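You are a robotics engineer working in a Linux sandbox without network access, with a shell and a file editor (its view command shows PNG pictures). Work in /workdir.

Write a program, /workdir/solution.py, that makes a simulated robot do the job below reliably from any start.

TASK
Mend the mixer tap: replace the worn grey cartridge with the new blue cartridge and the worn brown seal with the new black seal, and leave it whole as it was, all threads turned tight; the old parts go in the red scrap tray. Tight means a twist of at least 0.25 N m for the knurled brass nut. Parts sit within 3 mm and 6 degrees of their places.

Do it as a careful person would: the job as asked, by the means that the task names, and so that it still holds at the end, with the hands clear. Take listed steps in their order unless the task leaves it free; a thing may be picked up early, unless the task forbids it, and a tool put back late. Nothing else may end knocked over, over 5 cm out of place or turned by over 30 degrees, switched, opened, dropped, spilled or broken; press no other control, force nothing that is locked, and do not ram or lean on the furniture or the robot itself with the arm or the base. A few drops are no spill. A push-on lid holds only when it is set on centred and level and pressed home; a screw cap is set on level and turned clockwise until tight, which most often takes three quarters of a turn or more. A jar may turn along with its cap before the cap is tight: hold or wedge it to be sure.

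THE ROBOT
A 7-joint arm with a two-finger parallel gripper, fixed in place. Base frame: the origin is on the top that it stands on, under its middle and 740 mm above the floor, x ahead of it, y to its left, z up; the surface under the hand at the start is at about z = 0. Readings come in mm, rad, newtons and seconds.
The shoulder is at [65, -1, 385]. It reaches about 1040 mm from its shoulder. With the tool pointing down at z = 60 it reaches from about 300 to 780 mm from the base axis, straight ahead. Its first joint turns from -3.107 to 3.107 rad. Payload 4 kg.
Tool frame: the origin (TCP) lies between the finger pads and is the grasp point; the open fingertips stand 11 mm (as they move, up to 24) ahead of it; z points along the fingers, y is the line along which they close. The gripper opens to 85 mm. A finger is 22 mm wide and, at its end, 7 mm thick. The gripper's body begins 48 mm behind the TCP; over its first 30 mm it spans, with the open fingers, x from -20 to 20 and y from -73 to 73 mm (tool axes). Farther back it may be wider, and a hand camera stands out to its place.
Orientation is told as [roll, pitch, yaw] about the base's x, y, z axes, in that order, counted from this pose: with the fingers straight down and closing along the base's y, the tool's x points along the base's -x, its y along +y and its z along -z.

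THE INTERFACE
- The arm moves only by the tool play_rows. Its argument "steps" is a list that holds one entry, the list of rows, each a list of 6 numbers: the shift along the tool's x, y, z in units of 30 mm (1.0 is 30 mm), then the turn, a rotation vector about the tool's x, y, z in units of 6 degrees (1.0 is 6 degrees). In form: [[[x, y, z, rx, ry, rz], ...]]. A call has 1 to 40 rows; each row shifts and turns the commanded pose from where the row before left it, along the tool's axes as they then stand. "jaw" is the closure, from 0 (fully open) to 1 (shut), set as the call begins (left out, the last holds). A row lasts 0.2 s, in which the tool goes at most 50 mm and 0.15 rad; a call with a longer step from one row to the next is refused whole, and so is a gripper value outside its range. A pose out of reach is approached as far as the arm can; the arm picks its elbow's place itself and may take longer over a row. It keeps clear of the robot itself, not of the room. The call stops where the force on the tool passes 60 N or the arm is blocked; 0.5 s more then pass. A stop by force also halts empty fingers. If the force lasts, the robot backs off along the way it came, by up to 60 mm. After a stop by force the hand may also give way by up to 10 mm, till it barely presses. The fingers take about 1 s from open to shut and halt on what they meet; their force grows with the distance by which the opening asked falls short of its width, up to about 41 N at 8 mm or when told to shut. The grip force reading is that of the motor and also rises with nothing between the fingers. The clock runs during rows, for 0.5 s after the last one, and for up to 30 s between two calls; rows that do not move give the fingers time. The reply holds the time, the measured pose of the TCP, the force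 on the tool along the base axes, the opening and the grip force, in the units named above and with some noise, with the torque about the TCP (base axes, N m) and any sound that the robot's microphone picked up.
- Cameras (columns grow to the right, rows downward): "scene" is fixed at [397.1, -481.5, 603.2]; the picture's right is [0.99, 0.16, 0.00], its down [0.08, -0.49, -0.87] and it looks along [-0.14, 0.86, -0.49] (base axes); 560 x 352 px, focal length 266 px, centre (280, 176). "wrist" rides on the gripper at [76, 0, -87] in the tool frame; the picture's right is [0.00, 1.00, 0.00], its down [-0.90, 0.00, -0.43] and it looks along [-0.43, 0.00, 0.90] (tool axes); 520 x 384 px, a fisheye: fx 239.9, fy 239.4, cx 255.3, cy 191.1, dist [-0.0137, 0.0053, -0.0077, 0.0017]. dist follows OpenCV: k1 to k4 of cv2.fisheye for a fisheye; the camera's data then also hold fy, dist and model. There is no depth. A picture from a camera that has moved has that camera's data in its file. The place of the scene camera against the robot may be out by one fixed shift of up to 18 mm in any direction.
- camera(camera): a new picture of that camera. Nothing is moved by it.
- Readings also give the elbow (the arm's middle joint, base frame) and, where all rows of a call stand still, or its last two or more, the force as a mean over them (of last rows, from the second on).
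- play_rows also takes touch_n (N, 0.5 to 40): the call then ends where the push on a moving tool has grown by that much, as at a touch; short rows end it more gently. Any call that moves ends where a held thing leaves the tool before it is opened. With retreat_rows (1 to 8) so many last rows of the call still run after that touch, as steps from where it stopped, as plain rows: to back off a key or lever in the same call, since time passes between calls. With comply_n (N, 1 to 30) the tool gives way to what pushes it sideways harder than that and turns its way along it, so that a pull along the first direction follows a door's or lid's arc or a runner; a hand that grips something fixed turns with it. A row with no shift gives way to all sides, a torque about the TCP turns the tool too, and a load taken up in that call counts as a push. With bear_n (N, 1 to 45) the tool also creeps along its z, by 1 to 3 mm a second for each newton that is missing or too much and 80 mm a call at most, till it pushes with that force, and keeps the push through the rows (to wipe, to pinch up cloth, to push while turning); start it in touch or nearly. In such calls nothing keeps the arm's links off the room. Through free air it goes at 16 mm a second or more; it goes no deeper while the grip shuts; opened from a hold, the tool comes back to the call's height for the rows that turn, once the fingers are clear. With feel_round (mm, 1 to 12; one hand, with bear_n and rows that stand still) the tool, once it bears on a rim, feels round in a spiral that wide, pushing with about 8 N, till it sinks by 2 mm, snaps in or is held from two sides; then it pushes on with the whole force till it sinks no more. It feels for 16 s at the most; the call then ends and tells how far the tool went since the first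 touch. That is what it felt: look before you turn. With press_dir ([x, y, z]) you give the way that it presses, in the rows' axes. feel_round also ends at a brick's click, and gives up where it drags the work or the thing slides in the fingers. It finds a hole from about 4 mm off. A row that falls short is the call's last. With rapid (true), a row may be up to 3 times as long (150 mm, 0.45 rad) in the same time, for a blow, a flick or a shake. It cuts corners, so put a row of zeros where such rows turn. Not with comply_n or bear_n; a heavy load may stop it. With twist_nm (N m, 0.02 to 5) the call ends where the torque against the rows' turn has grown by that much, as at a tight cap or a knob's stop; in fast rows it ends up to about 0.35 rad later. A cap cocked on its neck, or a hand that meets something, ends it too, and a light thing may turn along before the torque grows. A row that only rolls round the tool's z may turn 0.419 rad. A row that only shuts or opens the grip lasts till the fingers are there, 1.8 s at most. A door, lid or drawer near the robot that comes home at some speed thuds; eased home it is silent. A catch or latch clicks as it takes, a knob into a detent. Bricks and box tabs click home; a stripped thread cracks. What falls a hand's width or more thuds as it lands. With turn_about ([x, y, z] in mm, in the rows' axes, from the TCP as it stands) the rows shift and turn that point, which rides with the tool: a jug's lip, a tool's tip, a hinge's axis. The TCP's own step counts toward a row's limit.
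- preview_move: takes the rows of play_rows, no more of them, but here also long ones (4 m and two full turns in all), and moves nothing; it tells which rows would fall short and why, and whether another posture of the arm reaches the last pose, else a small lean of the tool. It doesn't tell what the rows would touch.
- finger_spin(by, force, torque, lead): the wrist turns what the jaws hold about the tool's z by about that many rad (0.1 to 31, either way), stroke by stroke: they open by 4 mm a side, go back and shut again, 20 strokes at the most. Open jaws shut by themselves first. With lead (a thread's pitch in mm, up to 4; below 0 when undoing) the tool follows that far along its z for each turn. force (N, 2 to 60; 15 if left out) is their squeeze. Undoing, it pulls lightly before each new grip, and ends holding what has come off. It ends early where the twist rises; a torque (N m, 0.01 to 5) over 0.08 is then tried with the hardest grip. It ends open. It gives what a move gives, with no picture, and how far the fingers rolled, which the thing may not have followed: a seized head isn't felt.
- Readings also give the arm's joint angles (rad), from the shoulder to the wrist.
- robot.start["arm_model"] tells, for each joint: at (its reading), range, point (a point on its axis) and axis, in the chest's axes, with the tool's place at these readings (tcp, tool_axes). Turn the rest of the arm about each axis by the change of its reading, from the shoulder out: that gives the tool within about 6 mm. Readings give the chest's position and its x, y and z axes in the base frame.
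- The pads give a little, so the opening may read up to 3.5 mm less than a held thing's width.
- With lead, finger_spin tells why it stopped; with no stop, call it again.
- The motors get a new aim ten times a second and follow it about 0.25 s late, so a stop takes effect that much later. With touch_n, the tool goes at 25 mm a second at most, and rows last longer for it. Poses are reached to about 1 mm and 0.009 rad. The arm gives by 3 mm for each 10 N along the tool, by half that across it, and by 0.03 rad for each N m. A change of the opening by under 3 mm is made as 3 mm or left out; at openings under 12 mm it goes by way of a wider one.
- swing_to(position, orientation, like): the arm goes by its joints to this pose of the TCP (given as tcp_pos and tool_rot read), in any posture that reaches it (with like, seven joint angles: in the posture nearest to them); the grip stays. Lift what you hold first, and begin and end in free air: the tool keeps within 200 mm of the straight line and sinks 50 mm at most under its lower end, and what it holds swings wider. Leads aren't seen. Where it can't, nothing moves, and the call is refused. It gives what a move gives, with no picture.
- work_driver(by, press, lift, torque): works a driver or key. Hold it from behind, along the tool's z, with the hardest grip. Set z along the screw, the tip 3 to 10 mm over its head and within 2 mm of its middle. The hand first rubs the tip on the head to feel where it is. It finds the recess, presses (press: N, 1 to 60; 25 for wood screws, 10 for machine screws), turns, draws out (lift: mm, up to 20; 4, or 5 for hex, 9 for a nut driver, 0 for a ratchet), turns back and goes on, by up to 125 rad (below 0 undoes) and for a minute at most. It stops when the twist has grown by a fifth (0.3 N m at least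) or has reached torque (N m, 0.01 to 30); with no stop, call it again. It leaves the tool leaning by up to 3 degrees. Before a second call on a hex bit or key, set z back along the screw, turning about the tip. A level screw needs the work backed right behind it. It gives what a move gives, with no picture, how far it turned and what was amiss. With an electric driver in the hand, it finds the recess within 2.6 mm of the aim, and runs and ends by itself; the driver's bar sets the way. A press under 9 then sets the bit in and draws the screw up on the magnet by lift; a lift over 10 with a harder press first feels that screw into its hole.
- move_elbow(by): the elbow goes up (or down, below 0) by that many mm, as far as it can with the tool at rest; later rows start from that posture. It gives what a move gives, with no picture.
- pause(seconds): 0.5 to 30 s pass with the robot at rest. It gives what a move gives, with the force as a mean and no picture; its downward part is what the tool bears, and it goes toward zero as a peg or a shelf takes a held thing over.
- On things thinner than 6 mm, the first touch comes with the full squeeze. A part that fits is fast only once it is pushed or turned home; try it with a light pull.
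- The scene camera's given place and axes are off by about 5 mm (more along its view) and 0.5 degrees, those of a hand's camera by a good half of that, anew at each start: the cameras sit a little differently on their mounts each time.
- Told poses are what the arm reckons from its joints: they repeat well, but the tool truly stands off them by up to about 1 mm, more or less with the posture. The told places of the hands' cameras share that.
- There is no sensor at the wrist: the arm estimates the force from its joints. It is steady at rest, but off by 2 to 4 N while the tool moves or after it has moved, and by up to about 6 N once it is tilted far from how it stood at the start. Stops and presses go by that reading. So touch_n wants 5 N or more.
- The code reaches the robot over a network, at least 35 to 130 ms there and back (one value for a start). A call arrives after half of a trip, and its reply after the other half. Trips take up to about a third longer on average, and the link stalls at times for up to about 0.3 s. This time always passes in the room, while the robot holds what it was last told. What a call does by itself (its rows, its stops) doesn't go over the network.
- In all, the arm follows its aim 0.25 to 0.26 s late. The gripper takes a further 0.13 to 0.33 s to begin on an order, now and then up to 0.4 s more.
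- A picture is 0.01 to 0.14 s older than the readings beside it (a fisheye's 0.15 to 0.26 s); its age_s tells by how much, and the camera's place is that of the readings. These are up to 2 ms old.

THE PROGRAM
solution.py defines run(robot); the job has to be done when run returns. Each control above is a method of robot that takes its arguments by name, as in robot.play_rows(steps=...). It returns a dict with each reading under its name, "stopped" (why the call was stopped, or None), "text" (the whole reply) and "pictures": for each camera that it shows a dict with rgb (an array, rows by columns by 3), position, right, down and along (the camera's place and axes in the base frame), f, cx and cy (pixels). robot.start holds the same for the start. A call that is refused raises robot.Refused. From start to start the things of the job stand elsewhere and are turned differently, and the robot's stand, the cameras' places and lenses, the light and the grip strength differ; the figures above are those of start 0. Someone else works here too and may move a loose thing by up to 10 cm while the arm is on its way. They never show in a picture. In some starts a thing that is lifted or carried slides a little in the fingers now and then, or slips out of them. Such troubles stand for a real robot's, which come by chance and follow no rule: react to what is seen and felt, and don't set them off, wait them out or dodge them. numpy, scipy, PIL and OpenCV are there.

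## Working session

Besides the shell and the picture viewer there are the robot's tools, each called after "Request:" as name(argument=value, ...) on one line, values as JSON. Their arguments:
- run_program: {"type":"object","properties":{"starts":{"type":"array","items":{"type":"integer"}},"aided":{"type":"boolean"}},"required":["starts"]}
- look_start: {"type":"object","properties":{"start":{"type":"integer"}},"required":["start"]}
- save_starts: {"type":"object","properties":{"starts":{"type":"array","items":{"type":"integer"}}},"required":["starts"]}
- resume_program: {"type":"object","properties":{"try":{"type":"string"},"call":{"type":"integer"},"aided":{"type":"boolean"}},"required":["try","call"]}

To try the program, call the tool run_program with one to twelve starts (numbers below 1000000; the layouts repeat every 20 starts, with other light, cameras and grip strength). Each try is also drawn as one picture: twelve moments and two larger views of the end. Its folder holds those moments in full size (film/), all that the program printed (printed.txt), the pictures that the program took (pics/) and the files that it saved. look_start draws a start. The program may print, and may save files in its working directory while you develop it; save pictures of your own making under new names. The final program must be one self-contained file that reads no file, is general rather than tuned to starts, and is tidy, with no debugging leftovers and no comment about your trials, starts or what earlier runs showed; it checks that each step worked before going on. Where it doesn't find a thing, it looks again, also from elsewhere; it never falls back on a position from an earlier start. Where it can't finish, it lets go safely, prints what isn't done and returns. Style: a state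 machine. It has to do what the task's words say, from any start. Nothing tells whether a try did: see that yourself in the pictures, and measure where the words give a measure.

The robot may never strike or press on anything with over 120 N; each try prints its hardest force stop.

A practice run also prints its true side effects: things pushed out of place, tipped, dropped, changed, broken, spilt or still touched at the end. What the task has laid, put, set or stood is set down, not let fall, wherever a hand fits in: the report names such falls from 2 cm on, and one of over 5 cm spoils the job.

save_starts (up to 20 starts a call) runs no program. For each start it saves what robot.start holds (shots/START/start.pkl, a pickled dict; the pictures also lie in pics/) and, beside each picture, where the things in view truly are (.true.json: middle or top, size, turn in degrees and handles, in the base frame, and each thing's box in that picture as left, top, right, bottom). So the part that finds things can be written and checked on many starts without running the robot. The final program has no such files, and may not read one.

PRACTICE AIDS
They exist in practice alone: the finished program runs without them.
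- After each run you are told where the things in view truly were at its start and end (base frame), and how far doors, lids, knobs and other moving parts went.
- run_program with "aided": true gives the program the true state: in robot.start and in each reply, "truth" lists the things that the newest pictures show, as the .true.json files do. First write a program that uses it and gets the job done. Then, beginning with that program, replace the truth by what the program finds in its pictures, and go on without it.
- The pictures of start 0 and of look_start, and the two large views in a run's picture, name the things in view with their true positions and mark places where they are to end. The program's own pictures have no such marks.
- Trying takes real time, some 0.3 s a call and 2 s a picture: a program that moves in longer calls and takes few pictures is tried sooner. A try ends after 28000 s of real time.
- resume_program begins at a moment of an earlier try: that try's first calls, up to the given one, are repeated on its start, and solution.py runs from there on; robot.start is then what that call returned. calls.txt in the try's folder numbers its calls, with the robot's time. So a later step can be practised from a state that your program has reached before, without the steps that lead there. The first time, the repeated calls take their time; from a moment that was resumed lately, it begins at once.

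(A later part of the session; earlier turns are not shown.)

```bash
cd /workdir/runs; sed -n '/^FIT \[new cartridge\]/,/^LOCATE/p;/^FIT \[new seal\]/,/^LOCATE/p;/^FIT \[pressure/,/^LOCATE/p' 020_start1/log.txt | cut -c1-260; cat ../dev/v1.py; cat ../dev/lab.py; cat ../dev/tools.py
```

```text
FIT [new cartridge] call 305 t 428.5
    .306 play_ 14  t 432.2 [  0.1   0.5 147.7] F [-2.2, -0.1, 1.0] Tz 0.1 w 22.0 q [ 0.1  0.8 -2. ] 
    .307 play_ 1  t 432.9 [ -0.1   0.6 147.9] F [-2.1, -0.1, 0.6] Tz 0.1 w 22.0 q [ 0.1  0.8 -2. ] 
    .308 play_ 1  t 433.7 [ -0.2  -0.7 147.5] F [-1.4, -0.1, 0.0] Tz 0.17 w 22.0 q [ 0.1  0.8 -2. ] 
    .309 play_ 1  t 434.5 [ -0.1   0.1 148.7] F [-1.5, 1.4, 0.1] Tz 0.11 w 22.0 q [ 0.1  0.8 -2. ] 
    .310 play_ 1  t 435.3 [ -0.2   0.3 146.9] F [-1.7, 1.3, 0.6] Tz 0.11 w 22.0 q [ 0.1  0.8 -2. ] 
    .311 play_ 1  t 436.1 [ -0.1  -0.7 148.2] F [-0.7, -0.9, -0.2] Tz 0.13 w 22.0 q [ 0.1  0.8 -2. ] 
    .312 play_ 1  t 436.8 [  0.1  -0.6 148.4] F [-0.9, -1.3, 0.0] Tz 0.1 w 22.0 q [ 0.1  0.8 -2. ] 
  fit_in_hand() -> ([-0.26, 0.63, 0.0] 0.23) p313 0.1s
    .314 play_ 1  t 437.8 [ -0.   -0.6 148.2] F [-0.2, -0.1, 0.3] Tz 0.08 w 22.0 q [ 0.1  0.8 -2.1] 
    .315 play_ 1  t 438.6 [  0.4   0.1 148.2] F [-0.2, -0.2, 0.7] Tz 0.02 w 22.0 q [ 0.1  0.8 -2. ] 
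    .316 play_ 1  t 439.4 [  0.1   0.2 148.1] F [-0.5, 0.0, 0.6] Tz 0.02 w 22.0 q [ 0.1  0.8 -2. ] 
    .317 play_ 1  t 440.1 [  0.4   0.2 148.7] F [-1.7, 0.1, -0.2] Tz 0.07 w 22.0 q [ 0.1  0.8 -2. ] 
    .318 play_ 1  t 440.9 [ -0.5  -1.2 147.6] F [-1.1, 1.5, -1.1] Tz 0.12 w 22.0 q [ 0.1  0.8 -2. ] 
    .319 play_ 14 {'touch_n': 10} t 444.3 [  0.4   0.1 111.3] F [-0.2, -0.4, 7.8] Tz 0.09 w 22.0 q [ 0.1  0.7 -2. ] 
    .320 play_ 8 {'bear_n': 30.0} t 446.5 [  0.9   0.5 111. ] F [-6.4, -5.1, 27.7] Tz 0.08 w 22.0 q [ 0.1  0.7 -2. ] 
    .321 play_ 3  t 447.7 [  0.7   0.3 111. ] F [-2.5, -1.9, 16.1] Tz 0.11 w 22.0 q [ 0.1  0.7 -2. ] 
    .322 play_ 2  t 448.7 [  0.7   0.3 111. ] F [0.0, -0.3, 8.4] Tz 0.09 w 22.0 q [ 0.1  0.7 -2. ] 
    .323 play_ 1  t 449.7 [  0.7   0.3 111. ] F [1.1, 0.3, 4.7] Tz 0.1 w 22.0 q [ 0.1  0.7 -2. ] 
RELEASE [new cartridge] call 323 t 449.7
    .324 play_ 1 {'jaw': 0.58} t 451.3 [  0.7   0.3 110.9] F [0.3, -0.2, 0.8] Tz 0.1 w 36.4 q [ 0.1  0.7 -2. ] 
    .325 play_ 5  t 452.9 [ -0.5  -0.9 158.9] F [-0.1, 0.0, -1.1] Tz 0.18 w 36.4 q [ 0.1  0.8 -2. ] 
LOCATE [new cartridge] call 325 t 452.9
FIT [new seal] call 357 t 482.4
    .358 play_ 19  t 487.1 [ -0.   -0.1 158.2] F [-0.6, 0.3, -0.3] Tz 0.0 w 15.6 q [ 0.1  0.8 -2.1] 
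    .359 play_ 1  t 487.8 [ -0.1  -0.2 157.7] F [-0.6, 0.3, -0.4] Tz 0.0 w 15.6 q [ 0.1  0.8 -2.1] 
    .360 play_ 1  t 488.6 [ -0.   -0.2 157.8] F [-0.7, 0.3, -0.3] Tz 0.0 w 15.6 q [ 0.1  0.8 -2.1] 
  fit_in_hand() -> ([0.01, 0.45, 0.0] 0.32) p361 0.1s
    .362 play_ 1  t 489.7 [ -0.   -0.2 157.8] F [-0.8, 0.1, -0.2] Tz 0.01 w 15.6 q [ 0.1  0.8 -2.1] 
    .363 play_ 18 {'touch_n': 10} t 492.9 [ -0.2   0.3 127.9] F [-0.2, -0.5, 1.1] Tz 0.06 w 32.4 q [ 0.1  0.7 -2.1] stopped in row 13: the force on the tool changed by as much as was asked; the commanded pose now lies on the row's line, as far al
    .364 play_ 3 {'bear_n': 15.0, 'feel_round': 2} t 510.3 [  0.4   0.3 107. ] F [0.6, 0.1, 10.3] Tz 0.28 w 32.4 q [ 0.1  0.7 -2. ] the tool went since the first touch: [-0.4, -0.7, -20.1]
    .365 play_ 1 {'touch_n': 10} t 511.1 [  0.4   0.3 107. ] F [-0.7, 0.9, 11.3] Tz 0.23 w 32.4 q [ 0.1  0.7 -2. ] 
    .366 play_ 1  t 511.9 [  0.4   0.3 107. ] F [1.0, 1.7, 5.8] Tz 0.25 w 32.4 q [ 0.1  0.7 -2. ] 
    .367 play_ 1  t 512.6 [  0.4   0.3 107. ] F [1.2, 2.0, 4.0] Tz 0.27 w 32.4 q [ 0.1  0.7 -2. ] 
    .368 play_ 1  t 513.4 [  0.4   0.2 107. ] F [1.6, 2.2, 2.3] Tz 0.26 w 32.4 q [ 0.1  0.7 -2. ] 
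PRESS [new seal] call 368 t 513.4
    .369 play_ 1 {'jaw': 0.45} t 515.4 [  0.4   0.2 107. ] F [-0.3, 0.4, -0.8] Tz 0.28 w 47.2 q [ 0.1  0.7 -2. ] 
    .370 play_ 2  t 516.4 [ -3.6  -2.2 138.3] F [0.0, 1.4, -1.1] Tz 0.2 w 47.2 q [ 0.1  0.7 -2. ] 
    .371 play_ 1 {'jaw': 0.71} t 517.7 [ -3.4  -1.8 138.5] F [0.1, 1.1, -1.1] Tz 0.2 w 25.2 q [ 0.1  0.7 -2. ] 
    .372 play_ 1  t 518.5 [ -3.4  -1.8 138.5] F [0.0, 1.1, -1.3] Tz 0.2 w 25.2 q [ 0.1  0.7 -2. ] 
    .373 play_ 1  t 519.3 [ -0.7  -0.5 143.6] F [0.9, 1.3, 0.0] Tz 0.09 w 25.2 q [ 0.1  0.8 -2. ] 
    .374 play_ 1  t 520.0 [ -0.6  -0.5 144.5] F [-1.6, 0.4, -0.4] Tz 0.09 w 25.2 q [ 0.1  0.8 -2. ] 
    .375 play_ 1  t 520.8 [  0.5  -0.4 144.7] F [-0.8, 0.8, -0.1] Tz 0.05 w 25.2 q [ 0.1  0.8 -2. ] 
    .376 play_ 1  t 521.7 [  0.2   0.3 145.8] F [-0.6, 1.3, -0.4] Tz 0.0 w 25.2 q [ 0.1  0.8 -2. ] 
    .377 play_ 13 {'touch_n': 10} t 525.0 [  0.4   0.2 115.2] F [-1.7, 0.5, 2.3] Tz -0.07 w 25.2 q [ 0.1  0.7 -2. ] stopped in row 13: the force on the tool changed by as much as was asked; the commanded pose now lies on the row's line, as far al
    .378 play_ 8 {'bear_n': 30.0} t 527.2 [  1.2   0.6 114.3] F [-9.1, -5.0, 30.3] Tz -0.14 w 26.8 q [ 0.1  0.7 -2. ] 
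    .379 play_ 3  t 528.3 [  0.9   0.6 114.5] F [-5.7, -3.0, 16.1] Tz -0.14 w 25.6 q [ 0.1  0.7 -2. ] 
    .380 play_ 2  t 529.4 [  0.8   0.6 114.6] F [-4.0, -1.8, 10.6] Tz -0.14 w 25.2 q [ 0.1  0.7 -2. ] 
    .381 play_ 1  t 530.1 [  0.7   0.6 114.6] F [-2.1, -0.7, 4.9] Tz -0.16 w 24.8 q [ 0.1  0.7 -2. ] 
    .382 play_ 3  t 531.0 [ -0.7   0.1 133.4] F [-0.7, -0.3, -0.8] Tz -0.11 w 25.2 q [ 0.1  0.8 -2. ] stopped in row 3: the held thing left the tool; the commanded pose is now the measured one
LOCATE [new seal] call 382 t 531.0
FIT [pressure ring] call 413 t 558.9
    .414 play_ 19  t 563.5 [  0.5  -1.  157.2] F [0.7, -0.2, 0.9] Tz -0.04 w 34.8 q [ 0.1  0.8 -2. ] 
    .415 play_ 1  t 564.3 [  0.5  -1.2 157.4] F [0.8, 0.2, 1.1] Tz -0.03 w 34.8 q [ 0.1  0.8 -2. ] 
    .416 play_ 1  t 565.0 [  0.6  -1.1 156.2] F [0.4, -0.5, 1.2] Tz -0.03 w 34.8 q [ 0.1  0.8 -2. ] 
    .417 play_ 1  t 565.8 [ -0.7  -1.2 157.4] F [0.2, -0.2, 0.8] Tz -0.07 w 34.8 q [ 0.1  0.8 -2. ] 
    .418 play_ 1  t 566.6 [  0.6  -0.2 156.1] F [-0.3, -0.9, 0.4] Tz 0.02 w 34.8 q [ 0.1  0.8 -2. ] 
    .419 play_ 1  t 567.4 [ -0.9  -1.  157.1] F [0.2, 0.8, 0.1] Tz -0.04 w 34.8 q [ 0.1  0.8 -2. ] 
    .420 play_ 1  t 568.2 [ -0.8  -1.  157. ] F [0.2, 0.8, -0.1] Tz -0.04 w 34.8 q [ 0.1  0.8 -2. ] 
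  fit_in_hand() -> ([0.32, 0.38, 0.0] 0.28) p421 0.1s
    .422 play_ 1  t 569.2 [ -0.8  -1.  157. ] F [0.1, 0.8, 0.0] Tz -0.04 w 34.8 q [ 0.1  0.8 -2. ] 
    .423 play_ 1  t 570.0 [  0.6  -1.1 157.1] F [-2.0, -0.5, 0.6] Tz -0.09 w 34.8 q [ 0.1  0.8 -2. ] 
    .424 play_ 1  t 570.8 [  0.4  -0.2 156.9] F [-0.5, 0.4, 0.6] Tz -0.06 w 34.8 q [ 0.1  0.8 -2. ] 
    .425 play_ 1  t 571.6 [ -0.2  -0.9 156.8] F [0.9, -0.6, 0.9] Tz 0.02 w 34.8 q [ 0.1  0.8 -2. ] 
    .426 play_ 15 {'touch_n': 10} t 575.1 [ -0.1  -0.7 115.7] F [-2.7, -1.3, 8.4] Tz 0.02 w 34.8 q [ 0.1  0.7 -2. ] 
    .427 play_ 1  t 575.9 [ -0.1  -0.7 115.7] F [-2.0, -0.9, 5.1] Tz 0.02 w 34.8 q [ 0.1  0.7 -2. ] 
    .428 play_ 1  t 576.7 [ -0.1  -0.6 115.8] F [-1.2, -0.4, 2.8] Tz 0.01 w 34.8 q [ 0.1  0.7 -2. ] 
PRESS [pressure ring] call 428 t 576.7
    .429 play_ 1 {'jaw': 0.42} t 577.9 [ -0.1  -0.5 115.7] F [-1.7, 0.4, 2.1] Tz -0.02 w 49.6 q [ 0.1  0.7 -2. ] 
    .430 play_ 1  t 578.6 [ -0.3  -0.8 145.4] F [-1.2, 0.6, -0.3] Tz 0.0 w 49.6 q [ 0.1  0.8 -2. ] 
    .431 play_ 1 {'jaw': 0.71} t 580.4 [ -0.3  -0.5 144.8] F [0.0, -0.2, -0.3] Tz 0.0 w 24.8 q [ 0.1  0.8 -2. ] 
    .432 play_ 1  t 581.2 [ -0.3  -0.5 144.8] F [0.0, -0.3, -0.4] Tz 0.0 w 24.8 q [ 0.1  0.8 -2. ] 
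    .433 play_ 1  t 582.0 [ -0.3   0.5 145.6] F [0.4, -0.4, 0.6] Tz -0.03 w 24.8 q [ 0.1  0.8 -2. ] 
    .434 play_ 1  t 582.8 [ -0.3   0.6 144.6] F [-0.1, 0.5, 2.3] Tz 0.05 w 24.8 q [ 0.1  0.8 -2. ] 
    .435 play_ 1  t 583.5 [  0.9  -0.5 145.7] F [-1.4, 1.6, 1.6] Tz 0.12 w 24.8 q [ 0.1  0.8 -2. ] 
    .436 play_ 1  t 584.3 [ -0.2  -0.9 144.4] F [-1.5, 1.2, 2.1] Tz 0.09 w 24.8 q [ 0.1  0.8 -2. ] 
    .437 play_ 10 {'touch_n': 10} t 587.2 [ -0.3  -0.1 121.7] F [-1.5, -0.3, 0.4] Tz 0.16 w 24.8 q [ 0.1  0.7 -2. ] stopped in row 10: the force on the tool changed by as much as was asked; the commanded pose now lies on the row's line, as far al
    .438 play_ 8 {'bear_n': 30.0} t 589.9 [  2.    0.3 121.7] F [-4.0, -4.0, 28.2] Tz 0.17 w 22.8 q [ 0.1  0.7 -2. ] 
    .439 play_ 3  t 591.3 [  1.7   0.1 122. ] F [-2.3, 0.3, 1.1] Tz 0.07 w 22.4 q [ 0.1  0.7 -2. ] stopped in row 3: the held thing left the tool; the commanded pose is now the measured one
    .440 play_ 4  t 592.9 [  0.7  -0.  159. ] F [-0.2, 1.5, 0.5] Tz -0.06 w 25.2 q [ 0.1  0.8 -2. ] 
LOCATE [pressure ring] call 440 t 592.9
from tools import *
import sys
d=sys.argv[1]; names=sys.argv[2].split(','); cols=int(sys.argv[3]) if len(sys.argv)>3 else 3
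sheet([load(f'../runs/{d}/{n}.pkl')['rgb'] for n in names],cols,'/tmp/a.png')
import pickle, math, sys, time, os
import numpy as np, cv2
from tools import load, sheet
for f in os.environ.get('PARTS','p_head p_shape p_things p_hand p_view p_find p_calib').split(): exec(compile(open(f+'.py').read(),f,'exec'))
CAL=pickle.load(open('cal2.pkl','rb'))
NAMES={'cart':'new blue cartridge','seal':'new black seal','ring':'pressure ring','nut':'knurled brass nut','shroud':'chrome shroud','handle':'mixer handle','oldcart':'worn grey cartridge','oldseal':'worn brown seal'}
np.set_printoptions(precision=2,suppress=True,linewidth=200)
_W={}
def tapframe(d): x=CAL[d]; return frame([x[6],x[7],0],turn(x[8]*Z))
def white(d):
    if d not in _W:
        e='016_start9' if d=='017_start9' else d
        _W[d]=white_of(load(f'../runs/{e}/over0.pkl'))
    return _W[d]
def getv(d,n,cover=True):
    p=load(f'../runs/{d}/{n}.pkl'); v=View(p,CAL[d][:6],white(d)); v.pic=p
    v.tool=frame(p['tcp'],Rotation.from_euler('xyz',p['rot']).as_matrix()@np.diag([-1.,1,-1])); v.width=p['width']
    if cover:
        for lo,hi in finger_boxes(v.width): v.cover(apply(v.tool,grid(*[spread(a,b,8) for a,b in zip(lo,hi)])),1)
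    v.truth={t['name']:t for t in p['truth'] or []}
    return v
def zoom(v,centre,half,s,curves=(),img=None):
    q=v.project(np.array(centre,float)); x0,y0=(q-half).round().astype(int)
    M=np.array([[1/s,0,x0+.5/s-.5],[0,1/s,y0+.5/s-.5]]); im=cv2.warpAffine(v.pic['rgb'] if img is None else img,M,(int(2*half*s),int(2*half*s)),flags=cv2.INTER_CUBIC|cv2.WARP_INVERSE_MAP)
    for P,col in curves:
        for u in (v.project(P)-[x0,y0]+.5)*s-.5: cv2.circle(im,(int(round(u[0]*8)),int(round(u[1]*8))),7,col,-1,cv2.LINE_AA,3)
    return im
def draw(v,shape,pose,half=45,s=3,mid=None):
    o=shape.outline(eye_in(pose,v)); c=apply(pose,(shape.hull.min(0)+shape.hull.max(0))/2) if mid is None else mid
    return zoom(v,c,half,s,[(apply(pose,o[:,:3]),(255,0,255))])
def truepose(t,shape):
    R=turn(math.radians(t['yaw'])*Z); return frame(np.array(t['centre'])-R@((shape.hull.min(0)+shape.hull.max(0))/2),R)
FULL=['015_start0']+[f'016_start{k}' for k in (1,2,5,9,10)]

PARTS=dict(zip(['handle','shroud','nut','ring','oldseal','oldcart','cart','seal'],make_parts()))
from multiprocessing import Pool
cv2.setNumThreads(1)
def pmap(f,jobs):
    with Pool(2) as P: return [r for r in P.map(f,jobs,1) if r is not None]
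import pickle, numpy as np, cv2, math, sys
from PIL import Image
def load(p): return pickle.load(open(p,'rb'))
def project(pic, P):
    P=np.asarray(P,float); d=P-pic['position']
    x,y,z=d@pic['right'],d@pic['down'],d@pic['along']
    if pic.get('model')=='fisheye':
        r=np.hypot(x,y); th=np.arctan2(r,z); k=pic['dist']; t2=th*th
        td=th*(1+t2*(k[0]+t2*(k[1]+t2*(k[2]+t2*k[3])))); s=td/np.maximum(r,1e-9)
        return np.stack([pic['f']*x*s+pic['cx'],pic['fy']*y*s+pic['cy']],-1)
    return np.stack([pic['f']*x/z+pic['cx'],pic['f']*y/z+pic['cy']],-1)
def plane(pic,o,ex,ey,w,h,s):
    u,v=np.meshgrid((np.arange(int(w*s))+.5)/s-w/2,(np.arange(int(h*s))+.5)/s-h/2)
    P=np.asarray(o)+u[...,None]*np.asarray(ex)+v[...,None]*np.asarray(ey)
    q=project(pic,P).astype(np.float32)
    return cv2.remap(pic['rgb'],q[...,0],q[...,1],cv2.INTER_CUBIC)
def sheet(ims,cols,path):
    h=max(i.shape[0] for i in ims); w=max(i.shape[1] for i in ims)
    M=np.zeros((h*((len(ims)+cols-1)//cols),w*cols,3),np.uint8)
    for k,i in enumerate(ims):
        if i.ndim==2: i=np.dstack([i]*3)
        M[k//cols*h:k//cols*h+i.shape[0],k%cols*w:k%cols*w+i.shape[1]]=i
    Image.fromarray(M).save(path)
def crop(pic,box,s):
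    return cv2.resize(pic['rgb'][box[1]:box[3],box[0]:box[2]],None,fx=s,fy=s,interpolation=cv2.INTER_CUBIC)
```

```bash
cd /workdir/runs; sed -n '/^FIT \[nut\]/,/^LOCATE/p;/^FIT \[shroud\]/,/^LOCATE/p' 020_start1/log.txt | cut -c1-200;  sed -n '/^TAKE \[handle\] call 616/,/^TAKE \[handle\] call 656/p' 020_start1/log.txt | cut -c1-200
```

```text
FIT [nut] call 475 t 624.6
    .476 play_ 18  t 629.0 [ -1.2  -0.2 163.2] F [0.0, -0.4, -0.3] Tz 0.05 w 44.8 q [ 0.   0.8 -2.1] 
    .477 play_ 1  t 629.8 [ -1.2  -0.4 162.2] F [0.0, -0.3, 0.2] Tz 0.07 w 44.8 q [ 0.   0.8 -2.1] 
    .478 play_ 1  t 630.6 [ -0.2   0.7 161.7] F [0.6, -0.1, 0.4] Tz 0.11 w 44.8 q [ 0.   0.8 -2.1] 
    .479 play_ 1  t 631.4 [ -0.6  -0.1 162.5] F [-0.2, 1.1, -0.7] Tz 0.07 w 44.8 q [ 0.   0.8 -2.1] 
    .480 play_ 1  t 632.1 [  0.6  -0.3 162. ] F [0.3, 1.5, -1.7] Tz 0.07 w 44.8 q [ 0.   0.8 -2.1] 
    .481 play_ 1  t 632.9 [ -0.3   0.5 162.2] F [-0.5, 0.7, -0.9] Tz 0.15 w 44.8 q [ 0.   0.8 -2.1] 
    .482 play_ 1  t 633.7 [ -0.4   0.5 162. ] F [-0.4, 0.8, -0.7] Tz 0.15 w 44.8 q [ 0.   0.8 -2.1] 
  fit_in_hand() -> ([-0.26, 0.38, 0.0] 0.27) p483 0.1s
    .484 play_ 1  t 634.7 [ -0.4   0.5 162. ] F [-0.6, 0.6, -0.7] Tz 0.16 w 44.8 q [ 0.   0.8 -2.1] 
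    .485 play_ 1  t 635.5 [  0.7  -0.3 162.7] F [-1.7, 1.1, -1.4] Tz 0.09 w 44.8 q [ 0.   0.8 -2.1] 
    .486 play_ 1  t 636.3 [ -0.6  -0.6 162. ] F [-1.2, 1.2, -1.3] Tz 0.13 w 44.8 q [ 0.   0.8 -2.1] 
    .487 play_ 1  t 637.0 [ -0.4   0.6 161.8] F [-0.1, 0.3, -1.3] Tz 0.07 w 44.8 q [ 0.   0.8 -2.1] 
    .488 play_ 1  t 637.8 [  0.3   0.  162.3] F [0.5, 0.2, 0.6] Tz 0.01 w 44.8 q [ 0.   0.8 -2.1] 
    .489 play_ 20 {'touch_n': 10} t 642.4 [  0.8   0.5 104.9] F [-2.2, 1.6, 5.8] Tz 0.15 w 44.8 q [ 0.   0.7 -2.1] 
    .490 play_ 1  t 643.2 [  0.8   0.5 104.9] F [-1.6, 2.1, 3.8] Tz 0.15 w 44.8 q [ 0.   0.7 -2.1] 
    .491 play_ 1  t 644.0 [  0.8   0.5 104.9] F [-1.1, 3.5, 2.4] Tz 0.15 w 44.8 q [ 0.   0.7 -2.1] 
TIGHTEN [nut] call 491 t 644.0
    .492 play_ 1 {'jaw': 0.31} t 645.3 [  0.8  -0.8 103.9] F [-0.2, 0.7, 0.6] Tz 0.17 w 58.8 q [ 0.   0.7 -2.1] 
    .493 play_ 8  t 648.4 [  0.4   0.2 103.9] F [-0.1, 0.5, 1.5] Tz 0.04 w 58.8 q [-1.1  1.1  0.2] 
    .494 play_ 1  t 649.2 [  1.1  -0.6 105.1] F [0.1, -0.1, 0.6] Tz 0.01 w 58.8 q [-1.1  1.1  0.2] 
    .495 play_ 1  t 650.0 [  0.    0.5 104.7] F [0.2, 0.3, 0.3] Tz 0.02 w 58.8 q [-1.1  1.1  0.2] 
    .496 play_ 1 {'jaw': 1.0} t 651.9 [  0.9   0.8 105.2] F [2.0, 1.2, 0.4] Tz -0.01 w 44.8 q [-1.1  1.1  0.2] 
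    .497 play_ 11 {'twist_nm': 0.4} t 655.4 [  0.9  -0.1 104.3] F [2.1, -2.0, 2.7] Tz 0.0 w 44.8 q [ 0.1  0.7 -2. ] 
    .498 play_ 1 {'jaw': 0.31} t 657.2 [  0.8  -0.1 104.2] F [-0.3, -0.9, 0.7] Tz 0.03 w 58.8 q [ 0.1  0.7 -2. ] 
    .499 play_ 8  t 660.3 [  0.    0.5 103.7] F [0.0, 0.8, 1.1] Tz 0.09 w 58.8 q [-1.   1.   0.3] 
    .500 play_ 1  t 661.1 [  0.1   0.6 104.2] F [-1.3, 1.0, 0.0] Tz 0.14 w 58.8 q [-1.   1.   0.3] 
    .501 play_ 1  t 661.8 [ -0.   -0.5 104.2] F [-0.4, 1.0, 0.3] Tz 0.15 w 58.8 q [-1.   1.   0.3] 
    .502 play_ 1 {'jaw': 1.0} t 663.9 [  0.8  -0.  104.7] F [1.4, 2.1, 2.5] Tz 0.16 w 44.8 q [-1.   1.   0.3] 
    .503 play_ 11 {'twist_nm': 0.4} t 667.0 [  1.1   0.3 103.8] F [0.6, 0.6, 3.9] Tz 0.19 w 44.8 q [ 0.1  0.7 -2. ] 
    .504 play_ 1 {'jaw': 0.31} t 668.3 [ -0.3   0.3 102.8] F [-1.1, 1.2, -0.2] Tz 0.25 w 58.8 q [ 0.1  0.7 -2. ] 
    .505 play_ 8  t 671.3 [ -0.3  -0.2 103.4] F [0.5, 2.8, 1.0] Tz 0.15 w 58.8 q [-0.9  1.   0.3] 
    .506 play_ 1  t 672.1 [ -0.5  -0.1 102.9] F [1.1, 2.0, 0.7] Tz 0.13 w 58.8 q [-0.9  1.   0.3] 
    .507 play_ 1 {'jaw': 1.0} t 674.0 [  0.9  -0.4 103.8] F [3.1, 2.7, 0.4] Tz 0.16 w 44.8 q [-0.9  1.   0.3] 
    .508 play_ 11 {'twist_nm': 0.4} t 677.1 [  0.9   0.8 102.7] F [0.0, 2.7, -0.3] Tz 0.15 w 44.8 q [ 0.2  0.7 -2. ] 
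    .509 play_ 1 {'jaw': 0.31} t 678.4 [ -0.   -0.4 102.8] F [-0.4, 0.6, 1.3] Tz 0.12 w 58.8 q [ 0.2  0.7 -2. ] 
    .510 play_ 8  t 681.6 [  0.5  -0.7 102.6] F [-1.2, 2.2, -0.4] Tz 0.08 w 58.8 q [-0.9  1.   0.3] 
    .511 play_ 1  t 682.4 [  0.1  -0.6 102.5] F [-1.3, 2.3, -0.3] Tz 0.08 w 58.8 q [-0.9  1.   0.3] 
    .512 play_ 1 {'jaw': 1.0} t 684.5 [  1.   -0.5 102.9] F [1.3, 2.1, -1.4] Tz 0.07 w 44.8 q [-0.9  1.   0.3] 
    .513 play_ 11 {'twist_nm': 0.4} t 687.5 [  0.9   0.8 102. ] F [2.1, 2.5, 0.0] Tz 0.11 w 44.8 q [ 0.2  0.7 -2. ] 
    .514 play_ 1 {'jaw': 0.31} t 688.7 [ -0.3  -0.4 102.2] F [0.0, 1.0, 0.6] Tz 0.08 w 58.8 q [ 0.1  0.7 -2. ] 
    .515 play_ 8  t 691.7 [ -0.1  -0.5 101.9] F [-1.8, -1.4, 0.4] Tz 0.06 w 58.8 q [-0.9  1.   0.3] 
    .516 play_ 1  t 692.5 [ -0.2   0.  102.6] F [-0.1, -0.9, -0.5] Tz 0.1 w 58.8 q [-0.9  1.   0.3] 
    .517 play_ 1  t 693.3 [ -0.3   0.  101.5] F [0.9, 0.1, 0.5] Tz 0.17 w 58.8 q [-0.9  1.   0.3] 
    .518 play_ 1 {'jaw': 1.0} t 695.4 [  0.9  -0.  101.9] F [2.9, 1.3, 0.1] Tz 0.14 w 44.8 q [-0.9  1.   0.3] 
    .519 play_ 11 {'twist_nm': 0.4} t 698.4 [  0.7   0.3 101.2] F [2.5, 0.6, 1.6] Tz 0.06 w 44.8 q [ 0.2  0.7 -1.9] 
    .520 play_ 1 {'jaw': 0.31} t 699.8 [ -0.1   0.  100.5] F [-0.1, -0.6, 1.0] Tz 0.07 w 58.8 q [ 0.2  0.7 -1.9] 
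    .521 play_ 8  t 702.9 [  0.1  -0.4 100.6] F [0.3, 1.0, -1.1] Tz -0.05 w 58.8 q [-0.9  1.   0.3] 
    .522 play_ 1  t 703.6 [  0.1  -0.4 100.7] F [-0.2, 0.9, -1.1] Tz -0.05 w 58.8 q [-0.9  1.   0.3] 
    .523 play_ 1 {'jaw': 1.0} t 705.5 [  0.8  -0.6 101.3] F [2.9, 0.8, 0.4] Tz 0.0 w 44.8 q [-0.9  1.   0.3] 
    .524 play_ 11 {'twist_nm': 0.4} t 710.9 [  0.8   0.5 100. ] F [1.7, 2.0, 2.0] Tz 0.19 w 44.8 q [ 0.2  0.7 -2. ] 
    .525 play_ 1 {'jaw': 0.31} t 712.9 [ 0.8  0.4 99.9] F [-0.5, -0.7, 1.8] Tz 0.13 w 58.8 q [ 0.2  0.7 -2. ] 
    .526 play_ 8  t 716.1 [  0.3  -0.3 100. ] F [-0.1, 1.9, 0.9] Tz 0.12 w 58.8 q [-0.9  1.   0.3] 
    .527 play_ 1  t 716.9 [  0.1  -0.2 100. ] F [0.1, 1.9, 0.8] Tz 0.12 w 58.8 q [-0.9  1.   0.3] 
    .528 play_ 1 {'jaw': 1.0} t 718.8 [  0.8  -0.2 100.4] F [4.2, 3.4, 0.9] Tz 0.1 w 44.8 q [-0.9  1.   0.3] 
    .529 play_ 11 {'twist_nm': 0.4} t 721.8 [ 0.8  0.1 99.4] F [1.3, -0.4, 2.4] Tz 0.19 w 44.8 q [ 0.2  0.7 -1.9] 
    .530 play_ 1 {'jaw': 0.31} t 723.0 [-0.5 -0.1 99.4] F [0.8, 0.8, 0.1] Tz 0.16 w 58.8 q [ 0.2  0.7 -1.9] 
    .531 play_ 8  t 726.0 [  0.3  -0.5 100.2] F [-1.3, 1.8, -0.6] Tz -0.04 w 58.8 q [-0.8  1.   0.3] 
    .532 play_ 1  t 726.8 [-0.3 -0.4 99.6] F [-0.4, 0.8, -0.4] Tz -0.02 w 58.8 q [-0.8  1.   0.3] 
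    .533 play_ 1 {'jaw': 1.0} t 728.7 [  0.8  -0.5 100. ] F [1.8, 1.5, 0.0] Tz -0.1 w 44.8 q [-0.8  1.   0.3] 
    .534 play_ 11 {'twist_nm': 0.4} t 732.5 [ 0.9  0.7 99.2] F [-2.2, 0.4, 0.8] Tz -0.14 w 44.8 q [ 0.2  0.7 -1.9] stopped in row 11: the torque grew by the amount asked; the commanded pose is now the
    .535 play_ 1 {'jaw': 0.31} t 733.6 [ 0.9  0.7 99.2] F [-0.8, 0.0, 0.9] Tz 0.15 w 58.8 q [ 0.2  0.7 -1.9] 
    .536 play_ 8  t 736.8 [ 1.1  0.3 99.5] F [0.0, -0.5, 0.5] Tz 0.07 w 58.8 q [-0.9  1.   0.3] 
    .537 play_ 1  t 737.6 [-0.4  0.2 99.2] F [0.5, -0.6, 0.5] Tz 0.06 w 58.8 q [-0.9  1.   0.3] 
    .538 play_ 1 {'jaw': 1.0} t 739.5 [ 1. -0. 99.] F [1.9, -0.7, 0.6] Tz 0.16 w 44.8 q [-0.9  1.   0.3] 
    .539 play_ 8 {'twist_nm': 0.4} t 740.6 [ 1.   0.3 99. ] F [-1.3, 1.1, 0.1] Tz -0.31 w 44.8 q [-0.8  0.9  0.2] stopped in row 3: the torque grew by the amount asked; the commanded pose is now the m
RELEASE [nut] call 539 t 740.6
    .540 play_ 1 {'jaw': 0.31} t 742.0 [ 0.9  0.3 98.9] F [-1.8, -0.7, 0.4] Tz 0.1 w 58.8 q [-0.8  0.9  0.3] 
    .541 play_ 4  t 743.4 [  0.3  -0.5 137.7] F [0.1, 1.4, 0.2] Tz 0.12 w 58.8 q [-0.9  1.   0.3] 
LOCATE [nut] call 541 t 743.4
FIT [shroud] call 584 t 789.6
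    .585 play_ 23  t 795.0 [  1.1  -0.4 161.2] F [-0.1, 0.6, 2.2] Tz 0.13 w 50.8 q [ 0.1  0.8 -2.1] 
    .586 play_ 1  t 795.8 [  1.1  -0.4 160.9] F [-0.2, 0.2, 1.8] Tz 0.14 w 50.8 q [ 0.1  0.8 -2.1] 
    .587 play_ 1  t 796.5 [  0.2   1.  161.1] F [-0.6, 0.0, 1.3] Tz 0.16 w 50.8 q [ 0.1  0.8 -2.1] 
    .588 play_ 1  t 797.3 [  0.6  -0.2 160.1] F [0.3, -1.5, -0.9] Tz 0.18 w 50.8 q [ 0.1  0.8 -2.1] 
    .589 play_ 1  t 798.1 [ -0.8  -0.1 160. ] F [0.0, -0.5, -0.6] Tz 0.22 w 50.8 q [ 0.1  0.8 -2.1] 
    .590 play_ 1  t 798.9 [  0.4   0.6 159.8] F [-0.4, -0.7, -0.6] Tz 0.09 w 50.8 q [ 0.1  0.8 -2.1] 
    .591 play_ 1  t 799.6 [  0.7   0.7 160. ] F [-0.2, -0.9, -0.6] Tz 0.09 w 50.8 q [ 0.1  0.8 -2.1] 
  fit_in_hand() -> ([-0.06, 0.55, 0.0] 0.29) p592 0.1s
    .593 play_ 1  t 800.6 [  0.7   0.7 160. ] F [-0.3, -0.9, -0.5] Tz 0.09 w 50.8 q [ 0.1  0.8 -2.1] 
    .594 play_ 1  t 801.4 [ -0.1   0.6 160.1] F [-0.7, -0.2, -0.1] Tz 0.09 w 50.8 q [ 0.1  0.8 -2.1] 
    .595 play_ 23 {'touch_n': 10} t 806.6 [ 0.2  0.9 96.4] F [-1.3, 1.0, 8.1] Tz 0.07 w 50.8 q [ 0.1  0.7 -2.1] 
    .596 play_ 8 {'bear_n': 30.0} t 808.7 [ 0.9  1.9 92. ] F [-5.7, -3.0, 27.1] Tz 0.13 w 50.8 q [ 0.1  0.7 -2.1] 
    .597 play_ 3  t 809.9 [ 1.1  1.9 91.9] F [-1.6, -0.3, 16.8] Tz 0.17 w 50.8 q [ 0.1  0.7 -2.1] 
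    .598 play_ 2  t 810.9 [ 1.1  1.8 91.9] F [1.0, 1.1, 5.9] Tz 0.07 w 50.8 q [ 0.1  0.7 -2.1] 
    .599 play_ 1  t 811.7 [ 0.3  1.  91.8] F [0.5, 0.9, 3.6] Tz 0.11 w 50.8 q [ 0.1  0.7 -2.1] 
RELEASE [shroud] call 599 t 811.7
    .600 play_ 1 {'jaw': 0.24} t 812.9 [-0.1  0.9 90.8] F [0.8, 1.1, 1.4] Tz 0.05 w 65.6 q [ 0.1  0.7 -2.1] 
    .601 play_ 4  t 814.4 [ -0.8   0.4 137.5] F [-1.7, -0.4, 0.5] Tz 0.01 w 65.6 q [ 0.1  0.8 -2.1] 
LOCATE [shroud] call 601 t 814.4
TAKE [handle] call 616 t 826.7
  choose_grip() -> Grip<[  -0.8 -148.5   25.2] tilt 180 yaw -90> w42 up[0. 0. 1.] p616 0.1s
    .617 play_ 1 {'jaw': 0.34} t 830.9 [  -1.  -188.9  120.7] F [1.1, 0.8, 0.9] Tz 0.07 w 56.4 q [ 0.   0.6 -1.7] 
    .618 play_ 3  t 832.8 [  -0.6 -148.3   66.9] F [0.6, 0.6, 1.1] Tz 0.15 w 56.4 q [ 0.1  0.5 -1.8] 
    .619 play_ 1  t 833.6 [  -0.6 -148.4   66.6] F [0.6, 0.6, 1.2] Tz 0.14 w 56.4 q [ 0.1  0.5 -1.8] 
    .620 play_ 1  t 834.4 [  -1.2 -148.9   65.2] F [0.8, -0.3, 0.2] Tz 0.11 w 56.4 q [ 0.   0.5 -1.8] 
    .621 play_ 1  t 835.2 [  -1.2 -149.3   65.4] F [1.0, 0.2, -0.1] Tz 0.11 w 56.4 q [ 0.   0.5 -1.8] 
   L[take] handle 0.54 <[  -0.5 -149.4    0. ] tilt 0 yaw 0>
    .623 play_ 9 {'touch_n': 12} t 837.8 [  -0.9 -150.1   26.2] F [-1.7, 1.5, 1.2] Tz 0.09 w 56.4 q [ 0.   0.4 -1.8] 
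    .624 play_ 1  t 838.6 [  -0.9 -150.    26.4] F [-1.8, 1.7, 0.9] Tz 0.1 w 56.4 q [ 0.   0.4 -1.8] 
    .625 play_ 1  t 839.4 [  -0.9 -148.9   25.2] F [-3.2, 0.9, 0.8] Tz 0.09 w 56.4 q [ 0.   0.4 -1.8] 
    .626 play_ 1 {'jaw': 1.0} t 841.3 [  -0.7 -148.9   25.3] F [-3.1, 1.0, 3.1] Tz 0.06 w 42.0 q [ 0.   0.4 -1.8] 
LIFT [handle] call 626 t 841.3
    .627 play_ 1  t 842.1 [  -0.7 -148.9   25.3] F [-3.6, 1.0, 4.0] Tz 0.08 w 42.0 q [ 0.   0.4 -1.8] 
  fit_in_hand() -> ([0.3, 0.53, 0.0] 0.45) p628 0.1s
FIT [handle] call 628 t 842.1
    .629 play_ 18  t 846.5 [ -0.1  -0.4 156.6] F [-0.9, -1.9, 0.4] Tz 0.2 w 40.8 q [ 0.1  0.8 -2. ] 
    .630 play_ 1  t 847.3 [ -0.1  -0.5 156.7] F [-0.8, -1.9, 0.5] Tz 0.2 w 40.8 q [ 0.1  0.8 -2. ] 
    .631 play_ 1  t 848.0 [ -0.2   0.6 157.6] F [-0.5, -0.5, -0.4] Tz 0.19 w 40.8 q [ 0.1  0.8 -2.1] 
    .632 play_ 1  t 848.8 [ -0.   -0.6 156.9] F [-1.0, -0.4, -0.1] Tz 0.18 w 40.8 q [ 0.1  0.8 -2. ] 
    .633 play_ 1  t 849.6 [  0.2   0.9 156.7] F [-2.0, 0.1, -0.4] Tz 0.11 w 40.8 q [ 0.1  0.8 -2.1] 
    .634 play_ 1  t 850.4 [ -0.6  -0.2 157.2] F [-1.4, 1.4, -0.1] Tz 0.17 w 40.8 q [ 0.1  0.8 -2.1] 
    .635 play_ 1  t 851.1 [ -0.3  -0.1 157.3] F [-1.4, 1.3, -0.2] Tz 0.18 w 40.8 q [ 0.1  0.8 -2.1] 
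  fit_in_hand() -> ([-1.02, -2.05, -0.01] 0.03) p636 0.1s
SET_DOWN [handle] call 636 t 851.1
    .637 play_ 16  t 855.6 [  -0.1 -149.6   37.9] F [-1.4, 1.3, 1.0] Tz 0.25 w 40.8 q [ 0.   0.4 -1.8] 
    .638 play_ 12 {'touch_n': 7} t 857.5 [  -0.4 -149.7   30.5] F [-1.5, 0.6, 2.4] Tz 0.18 w 40.8 q [ 0.   0.4 -1.8] stopped in row 7: the force on the tool changed by as much as was asked; the comman
RELEASE [handle] call 638 t 857.5
    .639 play_ 1 {'jaw': 0.34} t 858.9 [  -0.3 -149.7   30.5] F [-1.0, 0.3, 2.2] Tz 0.18 w 56.4 q [ 0.   0.4 -1.8] 
    .640 play_ 4  t 861.1 [   0.4 -149.8   65.7] F [0.0, 0.1, 0.9] Tz -0.1 w 56.4 q [ 0.   0.5 -1.8] 
LOCATE [handle] call 640 t 861.1
    .641 play_ 1 {'jaw': 0.0} t 862.8 [   0.4 -149.8   65.6] F [0.0, 0.0, 0.6] Tz -0.11 w 85.2 q [ 0.   0.5 -1.8] 
    .642 play_ 3  t 864.1 [ -0.9 -75.2 119.7] F [-0.9, 0.3, 0.4] Tz 0.0 w 85.2 q [ 0.1  0.6 -1.9] 
    .643 play_ 1  t 864.8 [ -0.9 -75.4 119.2] F [-0.9, -0.3, 0.4] Tz 0.01 w 85.2 q [ 0.1  0.6 -1.9] 
    .645 play_ 4  t 866.4 [  -0.5 -190.4  119.3] F [-2.4, 0.6, 1.1] Tz 0.03 w 85.2 q [ 0.   0.6 -1.7] 
    .646 play_ 1  t 867.1 [  -0.8 -190.3  118.9] F [-2.7, 0.9, 1.2] Tz 0.01 w 85.2 q [ 0.   0.6 -1.7] 
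  examine(handle) -> (0.06 <[  -0.4 -164.4   17.6] tilt 89 yaw -147>) p647 2.5s
    .648 play_ 4  t 871.0 [  -1.4 -180.1  239.6] F [1.1, 1.2, -0.9] Tz -0.06 w 85.2 q [ 0.1  0.9 -1.7] 
    .649 play_ 1  t 871.8 [  -1.2 -180.2  238.4] F [1.3, 1.0, -0.5] Tz -0.07 w 85.2 q [ 0.1  0.9 -1.7] 
    .651 play_ 9  t 886.8 [-111.7   52.8  118.5] F [0.5, -0.8, 1.7] Tz 0.07 w 85.2 q [ 0.1  0.6 -2.3] 
    .652 play_ 1  t 887.6 [-111.5   52.7  118.5] F [0.3, -0.7, 1.3] Tz 0.05 w 85.2 q [ 0.1  0.6 -2.3] 
    .654 play_ 4  t 889.1 [-112.   -63.3  118.5] F [-0.8, -0.6, 0.4] Tz -0.04 w 85.2 q [ 0.   0.4 -2.1] 
    .655 play_ 1  t 889.9 [-111.7  -62.7  118.4] F [-1.0, -0.4, 0.2] Tz -0.02 w 85.2 q [ 0.   0.4 -2.1] 
   L[follow_tray] spares tray 0.44 <[-170.9  -36.2    0. ] tilt 0 yaw 173>
  follow_tray(spares tray) -> 1.03 p656 0.1s
  examine(handle) -> (0.40 <[-126.9  -78.9   24.2] tilt 87 yaw 95>) p656 3.0s
  truth - mine [120.2 -98.4  33.1] tilt 90 yaw -2.0 97
TAKE [handle] call 656 t 889.9
```

```bash
cd /workdir/dev; python v1.py 020_start1 p628,p636,p644,p647,p650,p656 3
```

```text
(no output)
```

View /tmp/a.png

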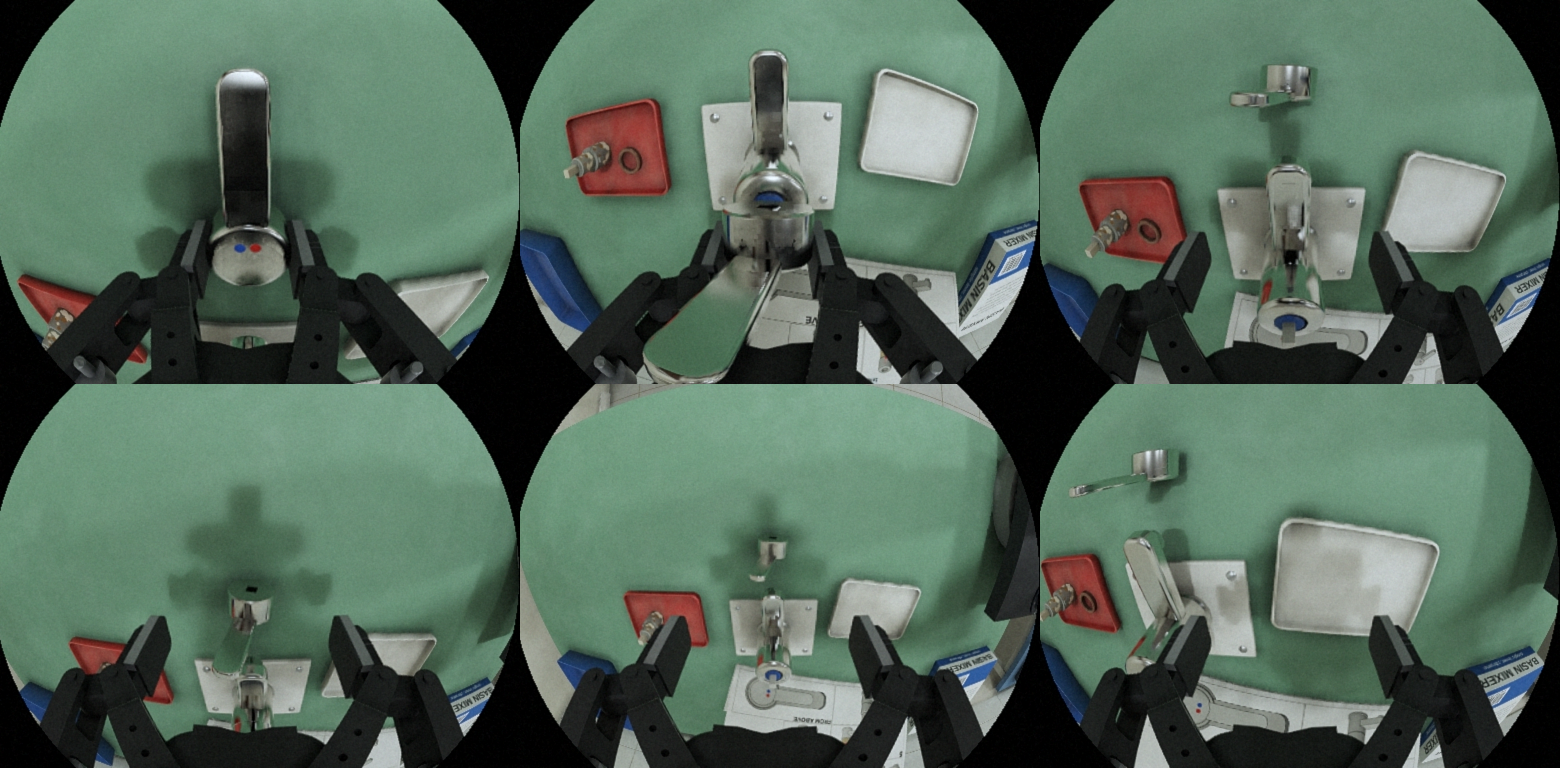

